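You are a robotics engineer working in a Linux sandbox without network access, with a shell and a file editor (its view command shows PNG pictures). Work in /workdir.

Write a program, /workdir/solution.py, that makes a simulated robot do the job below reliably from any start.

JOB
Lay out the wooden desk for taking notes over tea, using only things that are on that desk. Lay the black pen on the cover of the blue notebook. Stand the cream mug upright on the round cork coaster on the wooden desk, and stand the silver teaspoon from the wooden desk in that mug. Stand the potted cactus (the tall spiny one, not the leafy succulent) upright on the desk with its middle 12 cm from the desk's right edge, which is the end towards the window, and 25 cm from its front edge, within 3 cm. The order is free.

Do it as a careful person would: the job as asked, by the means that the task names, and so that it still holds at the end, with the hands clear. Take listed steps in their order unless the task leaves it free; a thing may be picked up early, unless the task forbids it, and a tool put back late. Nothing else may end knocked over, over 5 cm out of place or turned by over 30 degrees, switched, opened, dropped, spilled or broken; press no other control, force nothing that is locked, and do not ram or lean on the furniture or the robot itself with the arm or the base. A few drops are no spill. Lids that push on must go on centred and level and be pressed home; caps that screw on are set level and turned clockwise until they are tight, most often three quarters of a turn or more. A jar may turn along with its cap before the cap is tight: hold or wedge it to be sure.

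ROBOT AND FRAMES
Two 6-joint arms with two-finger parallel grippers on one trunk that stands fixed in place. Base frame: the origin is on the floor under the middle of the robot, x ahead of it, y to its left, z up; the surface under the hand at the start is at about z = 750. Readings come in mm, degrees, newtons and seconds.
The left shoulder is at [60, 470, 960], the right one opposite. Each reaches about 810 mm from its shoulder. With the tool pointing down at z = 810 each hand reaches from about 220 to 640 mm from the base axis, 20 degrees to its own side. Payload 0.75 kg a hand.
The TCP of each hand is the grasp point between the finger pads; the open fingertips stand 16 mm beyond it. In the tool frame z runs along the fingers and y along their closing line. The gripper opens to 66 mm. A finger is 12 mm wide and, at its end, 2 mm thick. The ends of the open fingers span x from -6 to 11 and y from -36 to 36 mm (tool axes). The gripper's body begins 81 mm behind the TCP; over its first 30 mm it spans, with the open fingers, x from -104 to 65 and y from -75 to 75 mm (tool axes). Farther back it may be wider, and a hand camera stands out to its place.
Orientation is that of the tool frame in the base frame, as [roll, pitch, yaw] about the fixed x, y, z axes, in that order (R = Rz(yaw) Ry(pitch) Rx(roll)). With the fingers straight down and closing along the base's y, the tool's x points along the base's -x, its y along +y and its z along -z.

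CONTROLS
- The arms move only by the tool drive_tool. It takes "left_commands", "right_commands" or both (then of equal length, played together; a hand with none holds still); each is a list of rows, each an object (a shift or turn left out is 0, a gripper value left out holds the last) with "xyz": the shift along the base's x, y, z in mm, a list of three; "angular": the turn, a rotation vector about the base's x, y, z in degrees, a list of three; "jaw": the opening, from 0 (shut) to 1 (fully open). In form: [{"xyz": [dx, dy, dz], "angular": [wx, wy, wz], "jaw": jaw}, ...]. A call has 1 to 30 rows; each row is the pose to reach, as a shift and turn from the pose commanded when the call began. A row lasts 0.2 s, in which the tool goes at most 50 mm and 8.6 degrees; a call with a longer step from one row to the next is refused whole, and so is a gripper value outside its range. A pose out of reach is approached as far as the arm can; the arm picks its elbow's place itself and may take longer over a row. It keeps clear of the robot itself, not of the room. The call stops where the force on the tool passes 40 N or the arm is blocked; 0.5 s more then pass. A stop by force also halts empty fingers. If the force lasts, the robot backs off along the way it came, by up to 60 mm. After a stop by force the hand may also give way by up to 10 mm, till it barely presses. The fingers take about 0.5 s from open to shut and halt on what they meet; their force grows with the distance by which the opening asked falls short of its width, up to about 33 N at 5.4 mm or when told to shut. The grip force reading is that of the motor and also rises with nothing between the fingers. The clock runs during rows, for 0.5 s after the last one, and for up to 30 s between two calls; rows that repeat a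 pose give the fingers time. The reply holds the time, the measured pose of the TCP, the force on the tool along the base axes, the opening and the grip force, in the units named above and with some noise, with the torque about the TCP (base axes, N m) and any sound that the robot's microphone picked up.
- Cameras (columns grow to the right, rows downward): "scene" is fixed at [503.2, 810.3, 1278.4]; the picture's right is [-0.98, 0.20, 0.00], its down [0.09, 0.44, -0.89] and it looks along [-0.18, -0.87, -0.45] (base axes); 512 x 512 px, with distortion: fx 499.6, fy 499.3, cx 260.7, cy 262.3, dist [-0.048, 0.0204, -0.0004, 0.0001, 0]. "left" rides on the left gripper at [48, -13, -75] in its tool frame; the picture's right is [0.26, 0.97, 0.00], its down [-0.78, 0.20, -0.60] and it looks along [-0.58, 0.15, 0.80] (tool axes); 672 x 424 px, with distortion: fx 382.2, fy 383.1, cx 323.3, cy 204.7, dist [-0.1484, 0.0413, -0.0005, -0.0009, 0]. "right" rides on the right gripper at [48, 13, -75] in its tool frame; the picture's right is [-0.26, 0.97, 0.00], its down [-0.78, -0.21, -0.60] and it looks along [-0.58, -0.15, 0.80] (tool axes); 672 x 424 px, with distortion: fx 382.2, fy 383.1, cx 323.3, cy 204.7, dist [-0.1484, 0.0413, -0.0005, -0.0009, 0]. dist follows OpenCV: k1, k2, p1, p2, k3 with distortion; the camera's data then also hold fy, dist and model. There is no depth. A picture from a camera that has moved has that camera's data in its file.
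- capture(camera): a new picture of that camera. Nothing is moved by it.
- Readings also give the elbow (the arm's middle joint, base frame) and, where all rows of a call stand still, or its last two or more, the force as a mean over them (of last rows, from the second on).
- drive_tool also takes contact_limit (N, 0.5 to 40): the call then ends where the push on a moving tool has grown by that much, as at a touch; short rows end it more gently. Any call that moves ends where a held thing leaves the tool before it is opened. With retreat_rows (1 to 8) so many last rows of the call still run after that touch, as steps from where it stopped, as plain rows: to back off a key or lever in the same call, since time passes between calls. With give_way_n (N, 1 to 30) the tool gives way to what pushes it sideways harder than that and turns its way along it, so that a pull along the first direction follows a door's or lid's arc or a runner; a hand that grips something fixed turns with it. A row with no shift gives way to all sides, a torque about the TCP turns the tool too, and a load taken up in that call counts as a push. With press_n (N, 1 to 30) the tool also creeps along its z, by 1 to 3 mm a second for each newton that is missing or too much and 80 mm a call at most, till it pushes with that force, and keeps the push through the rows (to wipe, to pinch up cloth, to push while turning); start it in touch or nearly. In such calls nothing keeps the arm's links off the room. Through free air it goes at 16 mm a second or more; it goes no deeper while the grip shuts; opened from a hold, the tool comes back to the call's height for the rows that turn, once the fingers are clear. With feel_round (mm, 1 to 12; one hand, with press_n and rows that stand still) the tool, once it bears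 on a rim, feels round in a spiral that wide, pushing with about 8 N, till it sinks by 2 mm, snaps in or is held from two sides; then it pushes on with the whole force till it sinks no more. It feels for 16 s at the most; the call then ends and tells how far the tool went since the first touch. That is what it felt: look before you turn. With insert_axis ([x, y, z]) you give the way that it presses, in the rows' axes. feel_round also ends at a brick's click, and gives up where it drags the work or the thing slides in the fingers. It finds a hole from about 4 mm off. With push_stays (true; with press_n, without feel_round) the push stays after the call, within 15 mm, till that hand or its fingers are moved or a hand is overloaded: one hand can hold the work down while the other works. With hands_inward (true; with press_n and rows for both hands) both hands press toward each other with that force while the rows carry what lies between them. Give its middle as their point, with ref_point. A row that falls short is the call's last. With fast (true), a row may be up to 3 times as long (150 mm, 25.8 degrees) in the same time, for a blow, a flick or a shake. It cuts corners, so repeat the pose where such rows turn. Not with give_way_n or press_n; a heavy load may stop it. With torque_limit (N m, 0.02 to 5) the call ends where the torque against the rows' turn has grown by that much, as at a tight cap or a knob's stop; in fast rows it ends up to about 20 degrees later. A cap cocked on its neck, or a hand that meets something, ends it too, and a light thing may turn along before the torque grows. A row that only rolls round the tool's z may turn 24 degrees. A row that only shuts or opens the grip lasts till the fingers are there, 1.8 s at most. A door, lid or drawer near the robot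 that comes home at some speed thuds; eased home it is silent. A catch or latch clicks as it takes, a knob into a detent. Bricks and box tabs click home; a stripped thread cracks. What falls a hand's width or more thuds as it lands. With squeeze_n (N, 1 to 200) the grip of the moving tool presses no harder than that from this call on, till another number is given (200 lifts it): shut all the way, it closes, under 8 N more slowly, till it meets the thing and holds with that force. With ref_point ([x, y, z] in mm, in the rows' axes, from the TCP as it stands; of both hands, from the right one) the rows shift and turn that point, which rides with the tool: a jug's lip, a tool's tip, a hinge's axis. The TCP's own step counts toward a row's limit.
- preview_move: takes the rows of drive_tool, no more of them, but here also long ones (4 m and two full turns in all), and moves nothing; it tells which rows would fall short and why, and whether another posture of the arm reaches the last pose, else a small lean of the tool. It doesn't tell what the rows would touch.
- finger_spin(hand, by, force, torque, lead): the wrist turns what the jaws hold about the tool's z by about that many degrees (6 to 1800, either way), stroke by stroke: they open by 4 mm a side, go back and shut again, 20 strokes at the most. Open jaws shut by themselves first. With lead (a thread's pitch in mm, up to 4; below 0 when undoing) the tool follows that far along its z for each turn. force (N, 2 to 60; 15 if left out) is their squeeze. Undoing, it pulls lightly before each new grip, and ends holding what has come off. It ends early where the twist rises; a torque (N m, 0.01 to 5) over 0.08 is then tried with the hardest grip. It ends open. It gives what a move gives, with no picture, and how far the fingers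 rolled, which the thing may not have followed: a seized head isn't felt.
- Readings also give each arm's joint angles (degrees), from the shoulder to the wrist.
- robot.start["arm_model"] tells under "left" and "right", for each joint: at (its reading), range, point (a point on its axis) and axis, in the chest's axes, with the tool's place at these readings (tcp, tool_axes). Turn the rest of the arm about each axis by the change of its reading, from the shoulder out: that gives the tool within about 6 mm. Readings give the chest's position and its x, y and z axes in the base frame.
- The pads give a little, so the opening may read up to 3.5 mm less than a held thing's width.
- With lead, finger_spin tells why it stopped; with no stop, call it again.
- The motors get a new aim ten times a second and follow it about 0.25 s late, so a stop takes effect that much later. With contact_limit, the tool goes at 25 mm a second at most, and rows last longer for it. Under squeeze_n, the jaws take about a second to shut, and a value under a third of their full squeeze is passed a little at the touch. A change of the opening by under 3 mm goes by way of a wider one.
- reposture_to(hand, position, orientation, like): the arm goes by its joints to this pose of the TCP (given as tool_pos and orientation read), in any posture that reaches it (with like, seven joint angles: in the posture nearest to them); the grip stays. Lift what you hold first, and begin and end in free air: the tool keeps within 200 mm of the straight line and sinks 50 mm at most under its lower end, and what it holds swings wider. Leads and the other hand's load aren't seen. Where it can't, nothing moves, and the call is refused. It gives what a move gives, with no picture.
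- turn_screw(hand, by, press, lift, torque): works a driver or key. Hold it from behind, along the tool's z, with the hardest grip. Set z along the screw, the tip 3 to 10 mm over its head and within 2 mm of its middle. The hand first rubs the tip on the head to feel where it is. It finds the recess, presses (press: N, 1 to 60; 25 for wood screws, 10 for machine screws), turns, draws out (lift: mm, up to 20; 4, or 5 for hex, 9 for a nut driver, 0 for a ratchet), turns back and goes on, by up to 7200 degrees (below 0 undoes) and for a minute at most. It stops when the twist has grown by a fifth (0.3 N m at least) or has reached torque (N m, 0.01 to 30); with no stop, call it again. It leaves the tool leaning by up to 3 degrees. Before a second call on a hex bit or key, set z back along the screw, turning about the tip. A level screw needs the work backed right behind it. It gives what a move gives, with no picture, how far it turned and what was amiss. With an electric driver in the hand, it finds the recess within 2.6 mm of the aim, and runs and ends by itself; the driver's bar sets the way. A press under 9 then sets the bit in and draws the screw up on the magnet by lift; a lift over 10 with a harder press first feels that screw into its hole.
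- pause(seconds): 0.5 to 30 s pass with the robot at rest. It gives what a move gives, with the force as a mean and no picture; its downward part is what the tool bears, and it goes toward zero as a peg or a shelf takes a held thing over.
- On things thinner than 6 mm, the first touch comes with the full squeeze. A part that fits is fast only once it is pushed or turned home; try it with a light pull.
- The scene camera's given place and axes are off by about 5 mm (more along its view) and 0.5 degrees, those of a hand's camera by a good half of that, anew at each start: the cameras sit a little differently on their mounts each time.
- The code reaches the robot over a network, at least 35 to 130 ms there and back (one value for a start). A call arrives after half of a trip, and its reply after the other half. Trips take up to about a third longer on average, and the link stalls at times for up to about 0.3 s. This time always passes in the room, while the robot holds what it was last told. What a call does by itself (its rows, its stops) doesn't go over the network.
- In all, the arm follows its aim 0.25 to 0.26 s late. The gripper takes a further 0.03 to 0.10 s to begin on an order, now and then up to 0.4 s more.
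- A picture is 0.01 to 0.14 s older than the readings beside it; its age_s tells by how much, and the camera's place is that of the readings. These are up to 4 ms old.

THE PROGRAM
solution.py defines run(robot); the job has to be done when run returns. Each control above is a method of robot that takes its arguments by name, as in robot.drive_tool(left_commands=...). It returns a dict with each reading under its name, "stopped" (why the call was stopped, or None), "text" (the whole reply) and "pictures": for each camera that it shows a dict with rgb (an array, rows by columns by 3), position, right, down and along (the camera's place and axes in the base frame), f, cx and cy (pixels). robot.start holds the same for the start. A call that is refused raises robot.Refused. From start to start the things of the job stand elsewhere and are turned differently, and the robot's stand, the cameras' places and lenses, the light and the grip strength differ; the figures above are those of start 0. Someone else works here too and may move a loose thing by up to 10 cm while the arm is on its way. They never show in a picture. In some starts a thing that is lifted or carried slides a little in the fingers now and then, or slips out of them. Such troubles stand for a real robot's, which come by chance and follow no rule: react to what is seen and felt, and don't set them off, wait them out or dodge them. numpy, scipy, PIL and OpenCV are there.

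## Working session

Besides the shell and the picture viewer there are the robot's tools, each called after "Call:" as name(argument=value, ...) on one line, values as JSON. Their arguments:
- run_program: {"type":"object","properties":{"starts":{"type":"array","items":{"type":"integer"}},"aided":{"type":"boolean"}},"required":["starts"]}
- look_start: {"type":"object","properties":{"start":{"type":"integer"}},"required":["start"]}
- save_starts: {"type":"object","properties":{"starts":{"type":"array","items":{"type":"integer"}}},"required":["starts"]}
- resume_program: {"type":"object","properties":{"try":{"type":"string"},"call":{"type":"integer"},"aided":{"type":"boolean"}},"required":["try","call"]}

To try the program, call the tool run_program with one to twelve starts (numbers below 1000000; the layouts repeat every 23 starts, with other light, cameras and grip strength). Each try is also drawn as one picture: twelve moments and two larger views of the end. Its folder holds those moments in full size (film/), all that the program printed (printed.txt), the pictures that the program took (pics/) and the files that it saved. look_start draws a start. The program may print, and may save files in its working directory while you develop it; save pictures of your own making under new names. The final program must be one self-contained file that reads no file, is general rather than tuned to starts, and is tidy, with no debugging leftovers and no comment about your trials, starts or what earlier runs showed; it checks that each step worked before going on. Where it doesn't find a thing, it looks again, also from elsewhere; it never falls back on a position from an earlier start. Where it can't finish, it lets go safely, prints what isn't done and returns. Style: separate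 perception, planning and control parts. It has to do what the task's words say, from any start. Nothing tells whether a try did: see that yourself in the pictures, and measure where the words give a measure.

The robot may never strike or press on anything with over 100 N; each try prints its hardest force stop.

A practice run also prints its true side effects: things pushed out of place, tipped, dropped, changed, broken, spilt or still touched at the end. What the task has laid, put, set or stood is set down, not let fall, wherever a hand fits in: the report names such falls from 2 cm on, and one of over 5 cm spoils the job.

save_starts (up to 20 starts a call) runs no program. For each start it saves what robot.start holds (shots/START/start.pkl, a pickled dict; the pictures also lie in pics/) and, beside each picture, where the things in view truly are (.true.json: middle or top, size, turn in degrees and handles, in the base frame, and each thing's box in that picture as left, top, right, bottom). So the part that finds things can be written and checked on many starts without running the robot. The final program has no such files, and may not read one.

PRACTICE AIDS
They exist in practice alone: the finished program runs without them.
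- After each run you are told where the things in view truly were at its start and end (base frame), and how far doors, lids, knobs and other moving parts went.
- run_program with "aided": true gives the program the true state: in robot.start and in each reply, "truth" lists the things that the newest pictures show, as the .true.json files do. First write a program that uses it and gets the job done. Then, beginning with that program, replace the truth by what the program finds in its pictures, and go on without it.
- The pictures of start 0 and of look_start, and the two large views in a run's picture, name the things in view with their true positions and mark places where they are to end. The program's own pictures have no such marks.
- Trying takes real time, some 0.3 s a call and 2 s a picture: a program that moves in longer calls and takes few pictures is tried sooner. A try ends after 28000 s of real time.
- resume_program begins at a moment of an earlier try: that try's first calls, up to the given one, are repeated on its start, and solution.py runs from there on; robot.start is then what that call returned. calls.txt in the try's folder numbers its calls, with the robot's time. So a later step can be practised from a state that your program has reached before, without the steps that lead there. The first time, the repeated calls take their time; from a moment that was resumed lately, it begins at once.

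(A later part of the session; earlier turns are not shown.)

Call:
run_program(starts=[1,2,3,4,5,6,7,8,9,10,11,12], aided=true)

```text
start 1: the program ran to its end; ended at 21 s after 22 calls; force stops 0; side effects: none; picture: runs/008_start1/film.png
truly, at the start (base frame, mm): potted cactus middle [723.0, -232.0, 811.0], turned -112.0 degrees; desk window end top [270.0, -80.0, 750.0], turned -90.0 degrees; pen middle [271.0, 84.0, 755.0], turned -59.0 degrees; notebook middle [352.0, 311.0, 756.0], turned -30.0 degrees; mug middle [438.0, 104.0, 797.0], turned 98.0 degrees; coaster top [390.0, -20.0, 756.0], turned -90.0 degrees; teaspoon middle [225.0, -155.0, 757.0], turned -105.0 degrees; coaster middle [390.0, -20.0, 753.0], turned -90.0 degrees; night mode button middle [625.0, -39.0, 888.0], slid to -0.0 (shut 0.0, open 1.0); monitor power button middle [625.0, -39.0, 865.0], slid to -0.0 (shut 0.0, open 1.0)
truly, at the end (base frame, mm): potted cactus middle [723.0, -232.0, 811.0], turned -112.0 degrees; desk window end top [270.0, -80.0, 750.0], turned -90.0 degrees; pen middle [271.0, 84.0, 755.0], turned -59.0 degrees; notebook middle [352.0, 311.0, 756.0], turned -30.0 degrees; mug middle [438.0, 104.0, 797.0], turned 98.0 degrees; coaster top [390.0, -20.0, 756.0], turned -90.0 degrees; teaspoon middle [225.0, -155.0, 757.0], turned -105.0 degrees; monitor screen middle [763.0, 169.0, 970.0], turned to -0.1 degrees (shut 0.0, open 20.0); coaster middle [390.0, -20.0, 753.0], turned -90.0 degrees; mouse battery cover middle [568.0, 398.0, 778.0], turned -102.0 degrees; menu mouse button middle [617.0, 372.0, 777.0], slid to -0.0 (shut 0.0, open 1.0); monitor neck middle [800.0, 163.0, 871.0], turned to 0.0 degrees (shut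 0.0, open -30.0); scroll wheel middle [622.0, 386.0, 778.0], turned to -0.0 degrees (shut 0.0, open 360.0); computer mouse middle [591.0, 393.0, 764.0], turned -102.0 degrees; main mouse button middle [623.0, 400.0, 778.0], slid to -0.0 (shut 0.0, open 1.0)
truly, parts that move: night mode button slides from 0 (shut) to 1 (open) mm: -0 at the start, -0 to -0 on the way, -0 at the end; monitor power button slides from 0 (shut) to 1 (open) mm: -0 at the start, -0 to -0 on the way, -0 at the end; main mouse button slides from 0 (shut) to 1 (open) mm: -0 at the start, -0 to -0 on the way, -0 at the end; menu mouse button slides from 0 (shut) to 1 (open) mm: -0 at the start, -0 to -0 on the way, -0 at the end; scroll wheel turns from 0 (shut) to 360 (open) degrees: -0 at the start, -0 to -0 on the way, -0 at the end; down arrow key slides from 0 (shut) to 1 (open) mm: -0 at the start, -0 to -0 on the way, -0 at the end; second shift key slides from 0 (shut) to 1 (open) mm: -0 at the start, -0 to -0 on the way, -0 at the end; left arrow key slides from 0 (shut) to 1 (open) mm: -0 at the start, -0 to -0 on the way, -0 at the end

start 2: the program ran to its end; ended at 23 s after 22 calls; force stops 0; side effects: none; picture: runs/008_start2/film.png
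truly, at the start (base frame, mm): potted cactus middle [706.0, -323.0, 811.0], turned 41.0 degrees; desk window end top [320.0, -180.0, 750.0], turned -90.0 degrees; pen middle [310.0, -7.0, 755.0], turned -26.0 degrees; notebook middle [437.0, 169.0, 756.0], turned 178.0 degrees; mug middle [563.0, -71.0, 797.0], turned 38.0 degrees; coaster top [440.0, -120.0, 756.0], turned -90.0 degrees; teaspoon middle [255.0, -126.0, 757.0], turned -130.0 degrees; coaster middle [440.0, -120.0, 753.0], turned -90.0 degrees; mouse battery cover middle [618.0, 298.0, 778.0], turned -102.0 degrees
truly, at the end (base frame, mm): potted cactus middle [706.0, -323.0, 811.0], turned 41.0 degrees; desk window end top [320.0, -180.0, 750.0], turned -90.0 degrees; pen middle [310.0, -7.0, 755.0], turned -26.0 degrees; notebook middle [437.0, 169.0, 756.0], turned 178.0 degrees; mug middle [563.0, -71.0, 797.0], turned 38.0 degrees; coaster top [440.0, -120.0, 756.0], turned -90.0 degrees; teaspoon middle [255.0, -126.0, 757.0], turned -130.0 degrees; night mode button middle [675.0, -139.0, 888.0], slid to -0.0 (shut 0.0, open 1.0); coaster middle [440.0, -120.0, 753.0], turned -90.0 degrees; monitor power button middle [675.0, -139.0, 865.0], slid to -0.0 (shut 0.0, open 1.0); mouse battery cover middle [618.0, 298.0, 778.0], turned -102.0 degrees; menu mouse button middle [667.0, 272.0, 777.0], slid to -0.0 (shut 0.0, open 1.0); monitor screen middle [813.0, 69.0, 970.0], turned to -0.1 degrees (shut 0.0, open 20.0); computer mouse middle [641.0, 293.0, 764.0], turned -102.0 degrees; scroll wheel middle [672.0, 286.0, 778.0], turned to -0.0 degrees (shut 0.0, open 360.0); main mouse button middle [673.0, 300.0, 778.0], slid to -0.0 (shut 0.0, open 1.0)
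truly, parts that move: main mouse button slides from 0 (shut) to 1 (open) mm: -0 at the start, -0 to -0 on the way, -0 at the end; scroll wheel turns from 0 (shut) to 360 (open) degrees: -0 at the start, -0 to -0 on the way, -0 at the end; right arrow key slides from 0 (shut) to 1 (open) mm: -0 at the start, -0 to -0 on the way, -0 at the end; menu mouse button slides from 0 (shut) to 1 (open) mm: -0 at the start, -0 to -0 on the way, -0 at the end; down arrow key slides from 0 (shut) to 1 (open) mm: -0 at the start, -0 to -0 on the way, -0 at the end; up arrow key slides from 0 (shut) to 1 (open) mm: -0 at the start, -0 to -0 on the way, -0 at the end; touchpad slides from 0 (shut) to 1 (open) mm: -0 at the start, -0 to -0 on the way, -0 at the end; space bar slides from 0 (shut) to 1 (open) mm: -0 at the start, -0 to -0 on the way, -0 at the end

start 3: the program ran to its end; ended at 22 s after 22 calls; force stops 0; side effects: none; picture: runs/008_start3/film.png
truly, at the start (base frame, mm): potted cactus middle [677.0, -183.0, 811.0], turned -178.0 degrees; desk window end top [370.0, -130.0, 750.0], turned -90.0 degrees; pen middle [302.0, -33.0, 755.0], turned -37.0 degrees; notebook middle [367.0, 252.0, 756.0], turned -38.0 degrees; mug middle [624.0, 73.0, 797.0], turned -113.0 degrees; coaster top [490.0, -70.0, 756.0], turned -90.0 degrees; teaspoon middle [401.0, -266.0, 757.0], turned -85.0 degrees; coaster middle [490.0, -70.0, 753.0], turned -90.0 degrees
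truly, at the end (base frame, mm): potted cactus middle [677.0, -183.0, 811.0], turned -178.0 degrees; desk window end top [370.0, -130.0, 750.0], turned -90.0 degrees; pen middle [302.0, -33.0, 755.0], turned -37.0 degrees; notebook middle [367.0, 252.0, 756.0], turned -38.0 degrees; mug middle [624.0, 73.0, 797.0], turned -113.0 degrees; coaster top [490.0, -70.0, 756.0], turned -90.0 degrees; teaspoon middle [401.0, -266.0, 757.0], turned -85.0 degrees; coaster middle [490.0, -70.0, 753.0], turned -90.0 degrees; night mode button middle [725.0, -89.0, 888.0], slid to -0.0 (shut 0.0, open 1.0); monitor power button middle [725.0, -89.0, 865.0], slid to -0.0 (shut 0.0, open 1.0); mouse battery cover middle [668.0, 348.0, 778.0], turned -102.0 degrees
truly, parts that move: main mouse button slides from 0 (shut) to 1 (open) mm: -0 at the start, -0 to -0 on the way, -0 at the end; menu mouse button slides from 0 (shut) to 1 (open) mm: -0 at the start, -0 to -0 on the way, -0 at the end; scroll wheel turns from 0 (shut) to 360 (open) degrees: -0 at the start, -0 to -0 on the way, -0 at the end; night mode button slides from 0 (shut) to 1 (open) mm: -0 at the start, -0 to -0 on the way, -0 at the end; monitor power button slides from 0 (shut) to 1 (open) mm: -0 at the start, -0 to -0 on the way, -0 at the end

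start 4: the program ran to its end; ended at 22 s after 22 calls; force stops 0; side effects: none; picture: runs/008_start4/film.png
truly, at the start (base frame, mm): potted cactus middle [572.0, -268.0, 811.0], turned -82.0 degrees; desk window end top [320.0, -130.0, 750.0], turned -90.0 degrees; pen middle [304.0, 8.0, 755.0], turned 179.0 degrees; notebook middle [416.0, 270.0, 756.0], turned -22.0 degrees; mug middle [565.0, -20.0, 797.0], turned -147.0 degrees; coaster top [320.0, -62.0, 756.0], turned -179.0 degrees; teaspoon middle [312.0, -279.0, 757.0], turned 99.0 degrees; coaster middle [320.0, -62.0, 753.0], turned -179.0 degrees; night mode button middle [675.0, -89.0, 888.0], slid to -0.0 (shut 0.0, open 1.0); monitor power button middle [675.0, -89.0, 865.0], slid to -0.0 (shut 0.0, open 1.0)
truly, at the end (base frame, mm): potted cactus middle [572.0, -268.0, 811.0], turned -82.0 degrees; desk window end top [320.0, -130.0, 750.0], turned -90.0 degrees; pen middle [304.0, 8.0, 755.0], turned 179.0 degrees; notebook middle [416.0, 270.0, 756.0], turned -22.0 degrees; mug middle [565.0, -20.0, 797.0], turned -147.0 degrees; coaster top [320.0, -62.0, 756.0], turned -179.0 degrees; teaspoon middle [312.0, -279.0, 757.0], turned 99.0 degrees; night mode button middle [675.0, -89.0, 888.0], slid to -0.0 (shut 0.0, open 1.0); monitor power button middle [675.0, -89.0, 865.0], slid to -0.0 (shut 0.0, open 1.0); coaster middle [320.0, -62.0, 753.0], turned -179.0 degrees; monitor screen middle [813.0, 119.0, 970.0], turned to -0.1 degrees (shut 0.0, open 20.0); mouse battery cover middle [618.0, 348.0, 778.0], turned -102.0 degrees; menu mouse button middle [667.0, 322.0, 777.0], slid to -0.0 (shut 0.0, open 1.0); computer mouse middle [641.0, 343.0,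 764.0], turned -102.0 degrees; scroll wheel middle [672.0, 336.0, 778.0], turned to -0.0 degrees (shut 0.0, open 360.0)
truly, parts that move: night mode button slides from 0 (shut) to 1 (open) mm: -0 at the start, -0 to -0 on the way, -0 at the end; monitor power button slides from 0 (shut) to 1 (open) mm: -0 at the start, -0 to -0 on the way, -0 at the end; main mouse button slides from 0 (shut) to 1 (open) mm: -0 at the start, -0 to -0 on the way, -0 at the end; scroll wheel turns from 0 (shut) to 360 (open) degrees: -0 at the start, -0 to -0 on the way, -0 at the end; menu mouse button slides from 0 (shut) to 1 (open) mm: -0 at the start, -0 to -0 on the way, -0 at the end; left arrow key slides from 0 (shut) to 1 (open) mm: -0 at the start, -0 to -0 on the way, -0 at the end; home key slides from 0 (shut) to 1 (open) mm: -0 at the start, -0 to -0 on the way, -0 at the end; second control key slides from 0 (shut) to 1 (open) mm: -0 at the start, -0 to -0 on the way, -0 at the end

start 5: the program ran to its end; ended at 22 s after 22 calls; force stops 0; side effects: none; picture: runs/008_start5/film.png
truly, at the start (base frame, mm): potted cactus middle [557.0, -303.0, 811.0], turned 94.0 degrees; desk window end top [320.0, -180.0, 750.0], turned -90.0 degrees; pen middle [238.0, -31.0, 755.0], turned -154.0 degrees; notebook middle [422.0, 166.0, 756.0], turned 93.0 degrees; mug middle [600.0, 45.0, 797.0], turned -77.0 degrees; coaster top [393.0, -153.0, 756.0], turned -174.0 degrees; teaspoon middle [267.0, -157.0, 757.0], turned 75.0 degrees; coaster middle [393.0, -153.0, 753.0], turned -174.0 degrees; night mode button middle [675.0, -139.0, 888.0], slid to -0.0 (shut 0.0, open 1.0); monitor power button middle [675.0, -139.0, 865.0], slid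 to -0.0 (shut 0.0, open 1.0)
truly, at the end (base frame, mm): potted cactus middle [557.0, -303.0, 811.0], turned 94.0 degrees; desk window end top [320.0, -180.0, 750.0], turned -90.0 degrees; pen middle [238.0, -31.0, 755.0], turned -154.0 degrees; notebook middle [422.0, 166.0, 756.0], turned 93.0 degrees; mug middle [600.0, 45.0, 797.0], turned -77.0 degrees; coaster top [393.0, -153.0, 756.0], turned -174.0 degrees; teaspoon middle [267.0, -157.0, 757.0], turned 75.0 degrees; night mode button middle [675.0, -139.0, 888.0], slid to -0.0 (shut 0.0, open 1.0); monitor power button middle [675.0, -139.0, 865.0], slid to -0.0 (shut 0.0, open 1.0); coaster middle [393.0, -153.0, 753.0], turned -174.0 degrees; mouse battery cover middle [618.0, 298.0, 778.0], turned -102.0 degrees; menu mouse button middle [667.0, 272.0, 777.0], slid to -0.0 (shut 0.0, open 1.0); monitor screen middle [813.0, 69.0, 970.0], turned to -0.1 degrees (shut 0.0, open 20.0); computer mouse middle [641.0, 293.0, 764.0], turned -102.0 degrees; scroll wheel middle [672.0, 286.0, 778.0], turned to -0.0 degrees (shut 0.0, open 360.0); main mouse button middle [673.0, 300.0, 778.0], slid to -0.0 (shut 0.0, open 1.0)
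truly, parts that move: night mode button slides from 0 (shut) to 1 (open) mm: -0 at the start, -0 to -0 on the way, -0 at the end; monitor power button slides from 0 (shut) to 1 (open) mm: -0 at the start, -0 to -0 on the way, -0 at the end; main mouse button slides from 0 (shut) to 1 (open) mm: -0 at the start, -0 to -0 on the way, -0 at the end; scroll wheel turns from 0 (shut) to 360 (open) degrees: -0 at the start, -0 to -0 on the way, -0 at the end; menu mouse button slides from 0 (shut) to 1 (open) mm: -0 at the start, -0 to -0 on the way, -0 at the end; left arrow key slides from 0 (shut) to 1 (open) mm: -0 at the start, -0 to -0 on the way, -0 at the end; home key slides from 0 (shut) to 1 (open) mm: -0 at the start, -0 to -0 on the way, -0 at the end; monitor screen turns from 0 (shut) to 20 (open) degrees: -0.1 at the start, -0.1 to -0.1 on the way, -0.1 at the end

start 6: the program ran to its end; ended at 21 s after 22 calls; force stops 0; side effects: none; picture: runs/008_start6/film.png
truly, at the start (base frame, mm): potted cactus middle [626.0, -146.0, 811.0], turned -85.0 degrees; desk window end top [320.0, -30.0, 750.0], turned -90.0 degrees; pen middle [280.0, 9.0, 755.0], turned -76.0 degrees; notebook middle [390.0, 282.0, 756.0], turned -97.0 degrees; mug middle [598.0, 105.0, 797.0], turned -155.0 degrees; coaster top [440.0, 30.0, 756.0], turned -90.0 degrees; teaspoon middle [227.0, -36.0, 757.0], turned -88.0 degrees; coaster middle [440.0, 30.0, 753.0], turned -90.0 degrees
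truly, at the end (base frame, mm): potted cactus middle [626.0, -146.0, 811.0], turned -85.0 degrees; desk window end top [320.0, -30.0, 750.0], turned -90.0 degrees; pen middle [280.0, 9.0, 755.0], turned -76.0 degrees; notebook middle [390.0, 282.0, 756.0], turned -97.0 degrees; mug middle [598.0, 105.0, 797.0], turned -155.0 degrees; coaster top [440.0, 30.0, 756.0], turned -90.0 degrees; teaspoon middle [227.0, -36.0, 757.0], turned -88.0 degrees; night mode button middle [675.0, 11.0, 888.0], slid to -0.0 (shut 0.0, open 1.0); coaster middle [440.0, 30.0, 753.0], turned -90.0 degrees; monitor power button middle [675.0, 11.0, 865.0], slid to -0.0 (shut 0.0, open 1.0); monitor screen middle [813.0, 219.0, 970.0], turned to -0.1 degrees (shut 0.0, open 20.0)
truly, parts that move: menu mouse button slides from 0 (shut) to 1 (open) mm: -0 at the start, -0 to -0 on the way, -0 at the end; scroll wheel turns from 0 (shut) to 360 (open) degrees: -0 at the start, -0 to -0 on the way, -0 at the end; main mouse button slides from 0 (shut) to 1 (open) mm: -0 at the start, -0 to -0 on the way, -0 at the end; monitor screen turns from 0 (shut) to 20 (open) degrees: -0.1 at the start, -0.1 to -0.1 on the way, -0.1 at the end; night mode button slides from 0 (shut) to 1 (open) mm: -0 at the start, -0 to -0 on the way, -0 at the end; monitor power button slides from 0 (shut) to 1 (open) mm: -0 at the start, -0 to -0 on the way, -0 at the end

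start 7: the program ran to its end; ended at 21 s after 22 calls; force stops 0; side effects: none; picture: runs/008_start7/film.png
truly, at the start (base frame, mm): potted cactus middle [500.0, -242.0, 811.0], turned -136.0 degrees; desk window end top [270.0, -180.0, 750.0], turned -90.0 degrees; pen middle [234.0, -23.0, 755.0], turned 133.0 degrees; notebook middle [316.0, 207.0, 756.0], turned -93.0 degrees; mug middle [562.0, -121.0, 797.0], turned 39.0 degrees; coaster top [390.0, -120.0, 756.0], turned -90.0 degrees; teaspoon middle [218.0, -235.0, 757.0], turned 48.0 degrees; coaster middle [390.0, -120.0, 753.0], turned -90.0 degrees; night mode button middle [625.0, -139.0, 888.0], slid to -0.0 (shut 0.0, open 1.0); monitor power button middle [625.0, -139.0, 865.0], slid to -0.0 (shut 0.0, open 1.0)
truly, at the end (base frame, mm): potted cactus middle [500.0, -242.0, 811.0], turned -136.0 degrees; desk window end top [270.0, -180.0, 750.0], turned -90.0 degrees; pen middle [234.0, -23.0, 755.0], turned 133.0 degrees; notebook middle [316.0, 207.0, 756.0], turned -93.0 degrees; mug middle [562.0, -121.0, 797.0], turned 39.0 degrees; coaster top [390.0, -120.0, 756.0], turned -90.0 degrees; teaspoon middle [218.0, -235.0, 757.0], turned 48.0 degrees; night mode button middle [625.0, -139.0, 888.0], slid to -0.0 (shut 0.0, open 1.0); monitor power button middle [625.0, -139.0, 865.0], slid to -0.0 (shut 0.0, open 1.0); coaster middle [390.0, -120.0, 753.0], turned -90.0 degrees; monitor screen middle [763.0, 69.0, 970.0], turned to -0.1 degrees (shut 0.0, open 20.0); mouse battery cover middle [568.0, 298.0, 778.0], turned -102.0 degrees; menu mouse button middle [617.0, 272.0, 777.0], slid to -0.0 (shut 0.0, open 1.0); scroll wheel middle [622.0, 286.0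, 778.0], turned to -0.0 degrees (shut 0.0, open 360.0); computer mouse middle [591.0, 293.0, 764.0], turned -102.0 degrees; main mouse button middle [623.0, 300.0, 778.0], slid to -0.0 (shut 0.0, open 1.0)
truly, parts that move: night mode button slides from 0 (shut) to 1 (open) mm: -0 at the start, -0 to -0 on the way, -0 at the end; monitor power button slides from 0 (shut) to 1 (open) mm: -0 at the start, -0 to -0 on the way, -0 at the end; touchpad slides from 0 (shut) to 1 (open) mm: -0 at the start, -0 to -0 on the way, -0 at the end; backslash key slides from 0 (shut) to 1 (open) mm: -0 at the start, -0 to -0 on the way, -0 at the end; backspace key slides from 0 (shut) to 1 (open) mm: -0 at the start, -0 to -0 on the way, -0 at the end; equals key slides from 0 (shut) to 1 (open) mm: -0 at the start, -0 to -0 on the way, -0 at the end; delete key slides from 0 (shut) to 1 (open) mm: -0 at the start, -0 to -0 on the way, -0 at the end; main mouse button slides from 0 (shut) to 1 (open) mm: -0 at the start, -0 to -0 on the way, -0 at the end

start 8: the program ran to its end; ended at 22 s after 22 calls; force stops 0; side effects: none; picture: runs/008_start8/film.png
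truly, at the start (base frame, mm): potted cactus middle [711.0, -217.0, 811.0], turned -56.0 degrees; desk window end top [370.0, -80.0, 750.0], turned -90.0 degrees; pen middle [346.0, 107.0, 755.0], turned -3.0 degrees; notebook middle [342.0, 255.0, 756.0], turned 113.0 degrees; mug middle [639.0, 167.0, 797.0], turned 177.0 degrees; coaster top [490.0, -20.0, 756.0], turned -90.0 degrees; teaspoon middle [361.0, -20.0, 757.0], turned -57.0 degrees; coaster middle [490.0, -20.0, 753.0], turned -90.0 degrees
truly, at the end (base frame, mm): potted cactus middle [711.0, -217.0, 811.0], turned -56.0 degrees; desk window end top [370.0, -80.0, 750.0], turned -90.0 degrees; pen middle [346.0, 107.0, 755.0], turned -3.0 degrees; notebook middle [342.0, 255.0, 756.0], turned 113.0 degrees; mug middle [639.0, 167.0, 797.0], turned 177.0 degrees; coaster top [490.0, -20.0, 756.0], turned -90.0 degrees; teaspoon middle [361.0, -20.0, 757.0], turned -57.0 degrees; coaster middle [490.0, -20.0, 753.0], turned -90.0 degrees; night mode button middle [725.0, -39.0, 888.0], slid to -0.0 (shut 0.0, open 1.0); monitor power button middle [725.0, -39.0, 865.0], slid to -0.0 (shut 0.0, open 1.0)
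truly, parts that move: menu mouse button slides from 0 (shut) to 1 (open) mm: -0 at the start, -0 to -0 on the way, -0 at the end; main mouse button slides from 0 (shut) to 1 (open) mm: -0 at the start, -0 to -0 on the way, -0 at the end; scroll wheel turns from 0 (shut) to 360 (open) degrees: -0 at the start, -0 to -0 on the way, -0 at the end; right arrow key slides from 0 (shut) to 1 (open) mm: -0 at the start, -0 to -0 on the way, -0 at the end; night mode button slides from 0 (shut) to 1 (open) mm: -0 at the start, -0 to -0 on the way, -0 at the end; monitor power button slides from 0 (shut) to 1 (open) mm: -0 at the start, -0 to -0 on the way, -0 at the end

start 9: the program ran to its end; ended at 22 s after 22 calls; force stops 0; side effects: none; picture: runs/008_start9/film.png
truly, at the start (base frame, mm): potted cactus middle [544.0, -506.0, 811.0], turned 72.0 degrees; desk window end top [276.0, -247.0, 750.0], turned -135.0 degrees; pen middle [351.0, -88.0, 755.0], turned -175.0 degrees; notebook middle [525.0, -37.0, 756.0], turned -134.0 degrees; mug middle [640.0, -259.0, 797.0], turned -77.0 degrees; coaster top [458.0, -236.0, 756.0], turned -44.0 degrees; teaspoon middle [290.0, -226.0, 757.0], turned 76.0 degrees; night mode button middle [556.0, -469.0, 888.0], slid to -0.0 (shut 0.0, open 1.0); monitor power button middle [556.0, -469.0, 865.0], slid to -0.0 (shut 0.0, open 1.0); coaster middle [458.0, -236.0, 753.0], turned -44.0 degrees
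truly, at the end (base frame, mm): potted cactus middle [544.0, -506.0, 811.0], turned 72.0 degrees; desk window end top [276.0, -247.0, 750.0], turned -135.0 degrees; pen middle [351.0, -88.0, 755.0], turned -175.0 degrees; notebook middle [525.0, -37.0, 756.0], turned -134.0 degrees; mug middle [640.0, -259.0, 797.0], turned -77.0 degrees; coaster top [458.0, -236.0, 756.0], turned -44.0 degrees; teaspoon middle [290.0, -226.0, 757.0], turned 76.0 degrees; coaster middle [458.0, -236.0, 753.0], turned -44.0 degrees; night mode button middle [556.0, -469.0, 888.0], slid to -0.0 (shut 0.0, open 1.0); monitor power button middle [556.0, -469.0, 865.0], slid to -0.0 (shut 0.0, open 1.0)
truly, parts that move: night mode button slides from 0 (shut) to 1 (open) mm: -0 at the start, -0 to -0 on the way, -0 at the end; monitor power button slides from 0 (shut) to 1 (open) mm: -0 at the start, -0 to -0 on the way, -0 at the end; monitor screen turns from 0 (shut) to 20 (open) degrees: -0.1 at the start, -0.1 to -0.1 on the way, -0.1 at the end; monitor neck turns from 0 (shut) to -30 (open) degrees: 0 at the start, 0 to 0 on the way, 0 at the end

start 10: the program ran to its end; ended at 21 s after 22 calls; force stops 0; side effects: none; picture: runs/008_start10/film.png
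truly, at the start (base frame, mm): potted cactus middle [715.0, -299.0, 811.0], turned -162.0 degrees; desk window end top [320.0, -230.0, 750.0], turned -90.0 degrees; pen middle [301.0, -154.0, 755.0], turned -41.0 degrees; notebook middle [315.0, 91.0, 756.0], turned 172.0 degrees; mug middle [514.0, -14.0, 797.0], turned -18.0 degrees; coaster top [440.0, -170.0, 756.0], turned -90.0 degrees; teaspoon middle [292.0, -347.0, 757.0], turned -123.0 degrees; coaster middle [440.0, -170.0, 753.0], turned -90.0 degrees
truly, at the end (base frame, mm): potted cactus middle [715.0, -299.0, 811.0], turned -162.0 degrees; desk window end top [320.0, -230.0, 750.0], turned -90.0 degrees; pen middle [301.0, -154.0, 755.0], turned -41.0 degrees; notebook middle [315.0, 91.0, 756.0], turned 172.0 degrees; mug middle [514.0, -14.0, 797.0], turned -18.0 degrees; coaster top [440.0, -170.0, 756.0], turned -90.0 degrees; teaspoon middle [292.0, -347.0, 757.0], turned -123.0 degrees; coaster middle [440.0, -170.0, 753.0], turned -90.0 degrees; mouse battery cover middle [618.0, 248.0, 778.0], turned -102.0 degrees; menu mouse button middle [667.0, 222.0, 777.0], slid to -0.0 (shut 0.0, open 1.0); computer mouse middle [641.0, 243.0, 764.0], turned -102.0 degrees; scroll wheel middle [672.0, 236.0, 778.0], turned to -0.0 degrees (shut 0.0, open 360.0); main mouse button middle [673.0, 250.0, 778.0], slid to -0.0 (shut 0.0, open 1.0); mouse mat middle [651.0, 251.0, 751.0], turned -99.0 degrees; monitor screen middle [813.0, 19.0, 970.0], turned to -0.1 degrees (shut 0.0, open 20.0)
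truly, parts that move: night mode button slides from 0 (shut) to 1 (open) mm: -0 at the start, -0 to -0 on the way, -0 at the end; touchpad slides from 0 (shut) to 1 (open) mm: -0 at the start, -0 to -0 on the way, -0 at the end; monitor power button slides from 0 (shut) to 1 (open) mm: -0 at the start, -0 to -0 on the way, -0 at the end; second control key slides from 0 (shut) to 1 (open) mm: -0 at the start, -0 to -0 on the way, -0 at the end; second shift key slides from 0 (shut) to 1 (open) mm: -0 at the start, -0 to -0 on the way, -0 at the end; second alt key slides from 0 (shut) to 1 (open) mm: -0 at the start, -0 to -0 on the way, -0 at the end; main mouse button slides from 0 (shut) to 1 (open) mm: -0 at the start, -0 to -0 on the way, -0 at the end; scroll wheel turns from 0 (shut) to 360 (open) degrees: -0 at the start, -0 to -0 on the way, -0 at the end

start 11: the program ran to its end; ended at 21 s after 22 calls; force stops 0; side effects: none; picture: runs/008_start11/film.png
truly, at the start (base frame, mm): potted cactus middle [614.0, -136.0, 811.0], turned 25.0 degrees; desk window end top [370.0, -80.0, 750.0], turned -90.0 degrees; pen middle [441.0, 92.0, 755.0], turned -175.0 degrees; notebook middle [436.0, 324.0, 756.0], turned -1.0 degrees; mug middle [642.0, 88.0, 797.0], turned 149.0 degrees; coaster top [465.0, 5.0, 756.0], turned -98.0 degrees; teaspoon middle [309.0, -139.0, 757.0], turned -105.0 degrees; coaster middle [465.0, 5.0, 753.0], turned -98.0 degrees; night mode button middle [725.0, -39.0, 888.0], slid to -0.0 (shut 0.0, open 1.0)
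truly, at the end (base frame, mm): potted cactus middle [614.0, -136.0, 811.0], turned 25.0 degrees; desk window end top [370.0, -80.0, 750.0], turned -90.0 degrees; pen middle [441.0, 92.0, 755.0], turned -175.0 degrees; notebook middle [436.0, 324.0, 756.0], turned -1.0 degrees; mug middle [642.0, 88.0, 797.0], turned 149.0 degrees; coaster top [465.0, 5.0, 756.0], turned -98.0 degrees; teaspoon middle [309.0, -139.0, 757.0], turned -105.0 degrees; coaster middle [465.0, 5.0, 753.0], turned -98.0 degrees; night mode button middle [725.0, -39.0, 888.0], slid to -0.0 (shut 0.0, open 1.0); monitor power button middle [725.0, -39.0, 865.0], slid to -0.0 (shut 0.0, open 1.0)
truly, parts that move: night mode button slides from 0 (shut) to 1 (open) mm: -0 at the start, -0 to -0 on the way, -0 at the end; menu mouse button slides from 0 (shut) to 1 (open) mm: -0 at the start, -0 to -0 on the way, -0 at the end; main mouse button slides from 0 (shut) to 1 (open) mm: -0 at the start, -0 to -0 on the way, -0 at the end; scroll wheel turns from 0 (shut) to 360 (open) degrees: -0 at the start, -0 to -0 on the way, -0 at the end; monitor power button slides from 0 (shut) to 1 (open) mm: -0 at the start, -0 to -0 on the way, -0 at the end

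start 12: the program ran to its end; ended at 22 s after 22 calls; force stops 0; side effects: none; picture: runs/008_start12/film.png
truly, at the start (base frame, mm): potted cactus middle [753.0, -290.0, 811.0], turned 10.0 degrees; desk window end top [370.0, -180.0, 750.0], turned -90.0 degrees; pen middle [244.0, -51.0, 755.0], turned -93.0 degrees; notebook middle [361.0, 204.0, 756.0], turned -56.0 degrees; mug middle [614.0, -137.0, 797.0], turned 104.0 degrees; coaster top [490.0, -120.0, 756.0], turned -90.0 degrees; teaspoon middle [337.0, -225.0, 757.0], turned -84.0 degrees; coaster middle [490.0, -120.0, 753.0], turned -90.0 degrees; night mode button middle [725.0, -139.0, 888.0], slid to -0.0 (shut 0.0, open 1.0); monitor power button middle [725.0, -139.0, 865.0], slid to -0.0 (shut 0.0, open 1.0)
truly, at the end (base frame, mm): potted cactus middle [753.0, -290.0, 811.0], turned 10.0 degrees; desk window end top [370.0, -180.0, 750.0], turned -90.0 degrees; pen middle [244.0, -51.0, 755.0], turned -93.0 degrees; notebook middle [361.0, 204.0, 756.0], turned -56.0 degrees; mug middle [614.0, -137.0, 797.0], turned 104.0 degrees; coaster top [490.0, -120.0, 756.0], turned -90.0 degrees; teaspoon middle [337.0, -225.0, 757.0], turned -84.0 degrees; coaster middle [490.0, -120.0, 753.0], turned -90.0 degrees; night mode button middle [725.0, -139.0, 888.0], slid to -0.0 (shut 0.0, open 1.0); monitor power button middle [725.0, -139.0, 865.0], slid to -0.0 (shut 0.0, open 1.0); mouse battery cover middle [668.0, 298.0, 778.0], turned -102.0 degrees
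truly, parts that move: night mode button slides from 0 (shut) to 1 (open) mm: -0 at the start, -0 to -0 on the way, -0 at the end; monitor power button slides from 0 (shut) to 1 (open) mm: -0 at the start, -0 to -0 on the way, -0 at the end; main mouse button slides from 0 (shut) to 1 (open) mm: -0 at the start, -0 to -0 on the way, -0 at the end; scroll wheel turns from 0 (shut) to 360 (open) degrees: -0 at the start, -0 to -0 on the way, -0 at the end; menu mouse button slides from 0 (shut) to 1 (open) mm: -0 at the start, -0 to -0 on the way, -0 at the end; down arrow key slides from 0 (shut) to 1 (open) mm: -0 at the start, -0 to -0 on the way, -0 at the end; left arrow key slides from 0 (shut) to 1 (open) mm: -0 at the start, -0 to -0 on the way, -0 at the end
```

```bash
cd /workdir && ls && ls dev runs | head -80 && cat dev/kin.py && cat dev/probe4.py && cat dev/an.py
```

```text
dev
pics
runs
shots
solution.py
start0
view
dev:
an.py
ba0.py
fitmodel.py
kin.py
meas.py
mos0.npy
mos23.npy
mos46.npy
probe2.py
probe3.py
probe4.py
survey_opt.py
true0.pkl
true23.pkl
true46.pkl

runs:
003_start9
004_start0
005_start0
005_start23
005_start46
006_start46
007_start46
008_start1
008_start10
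008_start11
008_start12
008_start2
008_start3
008_start4
008_start5
008_start6
008_start7
008_start8
008_start9
import numpy as np, pickle, time
from scipy.spatial.transform import Rotation as Rot
def rz(a):
    c,s=np.cos(a),np.sin(a); return np.array([[c,-s,0],[s,c,0],[0,0,1.]])
def ry(a):
    c,s=np.cos(a),np.sin(a); return np.array([[c,0,s],[0,1.,0],[-s,0,c]])
def rx(a):
    c,s=np.cos(a),np.sin(a); return np.array([[1.,0,0],[0,c,-s],[0,s,c]])
DOWN=np.diag([-1.,1,-1]); rad=np.radians
def ori(az,tilt,roll=0): return rz(rad(az))@ry(-rad(tilt))@DOWN@rz(rad(roll))
def pose(r,h): return np.array(r[h+'_tool_pos'],float), Rot.from_euler('xyz',r[h+'_orientation'],degrees=True).as_matrix()
SH={'left':np.array([60,470,960.]),'right':np.array([60,-470,960.])}
L1=np.hypot(300,59.55);A1=np.arctan2(59.55,300);L2=300.;L3=199.7
LIM=rad(np.array([[-175,175],[-104,70],[2,178],[-175,175],[-105,126],[-175,175]]))
def fk(h,q):
    R1=rz(q[0]); e=SH[h]+R1@ry(q[1]+A1)@[0,0,L1]; R3=R1@ry(q[1]+q[2]); w=e+R3[:,2]*L2
    R=R3@rz(q[3])@ry(q[4])@rz(q[5]); return w+R[:,2]*L3,R
def ik(h,p,R):
    w=p-R[:,2]*L3-SH[h]; q0=np.arctan2(w[1],w[0]); d=np.linalg.norm(w)
    if d>L1+L2-0.5: return None
    b=np.arccos((d*d-L1*L1-L2*L2)/(2*L1*L2)); a=np.arccos(w[2]/d)-np.arctan2(L2*np.sin(b),L1+L2*np.cos(b))
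    q1=a-A1;q2=b+A1; M=(rz(q0)@ry(q1+q2)).T@R
    q=np.array([q0,q1,q2,np.arctan2(M[1,2],M[0,2]),np.arccos(np.clip(M[2,2],-1,1)),np.arctan2(M[2,1],-M[2,0])])
    return q
def ok(q,m=2): return q is not None and (q>LIM[:,0]+rad(m)).all() and (q<LIM[:,1]-rad(m)).all()
def joints(r,h):
    q=rad(np.array(r[h+'_joint angles'])[[0,1,3,4,5,6]])
    return q*np.array([-1,1,1,-1,1,-1]) if h=='left' else q
SURVEY=[((420,-430,1020),(20,15,-130)),((350,-440,1140),(85,-25,-20)),((400,-320,1100),(-5,10,-100)),((360,-300,1040),(20,20,0)),((310,-160,1070),(0,-10,-30)),((280,-190,1110),(-10,-30,0)),((420,-150,1100),(35,15,100))]
def run(robot):
    st={'r':robot.start}; log=[]; cmd={}
    def cap(c):
        r=robot.capture(camera=c)
        log.append((c,{k:v for k,v in st['r'].items() if k!='pictures'},dict(r)))
    def goq(goal):
        n=3
        while True:
            S=np.linspace(0,1,n+1); S=.5*S+.5*(3*S**2-2*S**3)
            P={h:[fk(h,cmd[h]+(q-cmd[h])*s) for s in S] for h,q in goal.items()}
            if all(np.linalg.norm(a[0]-b[0])<45 and Rot.from_matrix(a[1]@b[1].T).magnitude()<rad(8.3) for L in P.values() for a,b in zip(L,L[1:])): break
            n+=1
        for s in range(0,n,28):
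            kw={}
            for h,L in P.items():
                rows=[dict(xyz=(p-L[s][0]).tolist(),angular=Rot.from_matrix(R@L[s][1].T).as_rotvec(degrees=True).tolist()) for p,R in L[s+1:s+29]]
                if s+28>=n: rows+=[rows[-1]]
                kw[h+'_commands']=rows
            r=robot.drive_tool(**kw); st['r']=r
            if r['stopped'] or 'reach' in r['text']: print(r['text'])
        cmd.update(goal)
    for h in SH:
        cmd[h]=ik(h,*pose(robot.start,h))-rad([0,.9,.3,0,0,0])
    for p,(a,t,ro) in SURVEY:
        goq({h:ik(h,np.array(p)*[1,s,1.],ori(a*s,t,ro*s)) for h,s in (('right',1),('left',-1))})
        cap('left');cap('right')
        if len(log)==2: cap('scene')
    pickle.dump((log,dict(robot.start)),open('log.pkl','wb'))
import sys; sys.path.insert(0,'/workdir/dev')
from kin import *
import cv2
class Cam:
    def __init__(s,d):
        s.p=np.array(d['position'],float); M=np.array([d['right'],d['down'],d['along']],float).T
        U,_,V=np.linalg.svd(M); s.R=U@V
        s.K=np.array([[d['f'],0,d['cx']],[0,d['fy'],d['cy']],[0,0,1.]]); s.d=np.array(d['dist'],float); s.rgb=np.array(d['rgb'])
    def proj(s,P,R=None,p=None):
        R=s.R if R is None else R; p=s.p if p is None else p
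        c=(P-p)@R; z=np.maximum(c[...,2],1e-3); x=c[...,0]/z;y=c[...,1]/z; r=np.minimum(x*x+y*y,3); k1,k2,p1,p2,_=s.d
        g=1+k1*r+k2*r*r
        return np.stack([(x*g+2*p1*x*y+p2*(r+2*x*x))*s.K[0,0]+s.K[0,2],(y*g+p1*(r+2*y*y)+2*p2*x*y)*s.K[1,1]+s.K[1,2]],-1)
    def ray(s,uv):
        u=cv2.undistortPointsIter(np.array(uv,float).reshape(-1,1,2),s.K,s.d,None,None,(3,20,1e-6)).reshape(-1,2)
        return np.c_[u,np.ones(len(u))]
X0,X1,Y0,Y1=150,800,-400,500
G=np.stack(list(np.meshgrid(np.arange(X0,X1),np.arange(Y0,Y1),indexing='ij'))+[np.full((X1-X0,Y1-Y0),750)],-1).astype(float)
def rect(c,img=None):
    uv=c.proj(G).astype(np.float32)
    return cv2.remap(c.rgb if img is None else img,uv[...,0],uv[...,1],cv2.INTER_LINEAR)
def tile(ims,n):
    ims=list(ims)
    while len(ims)%n: ims.append(np.zeros_like(ims[0]))
    return np.vstack([np.hstack(ims[i:i+n]) for i in range(0,len(ims),n)])
FING={'right':[[(-5,250),(197,149),(213,180),(168,430),(-5,430)],[(680,103),(449,87),(451,124),(612,430),(680,430)]]}
FING['left']=[[(-5,97),(192,87),(190,124),(36,430),(-5,430)],[(680,285),(450,151),(434,181),(478,430),(680,430)]]
def fmask(h,m=18):
    M=np.full((424,672),255,np.uint8)
    for p in FING[h]: cv2.fillPoly(M,[np.array(p,np.int32)],0)
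    return cv2.erode(M,cv2.getStructuringElement(2,(2*m+1,2*m+1)))
def texture(c,h):
    im=rect(c).astype(np.float32); M=rect(c,fmask(h) if h!='scene' else np.full((512,512),255,np.uint8))>250
    M&=((G-c.p)@c.R[:,2])>20
    g=np.log(im.sum(-1)+12); m=M.astype(np.float32)
    B=lambda a,s: cv2.GaussianBlur(a*m,(0,0),s)/(cv2.GaussianBlur(m,(0,0),s)+1e-4)
    t=B(g,0.9)-B(g,3.5); t=t/np.sqrt(B(t*t,6)+1e-5)
    return (t*m).astype(np.float32),M
```

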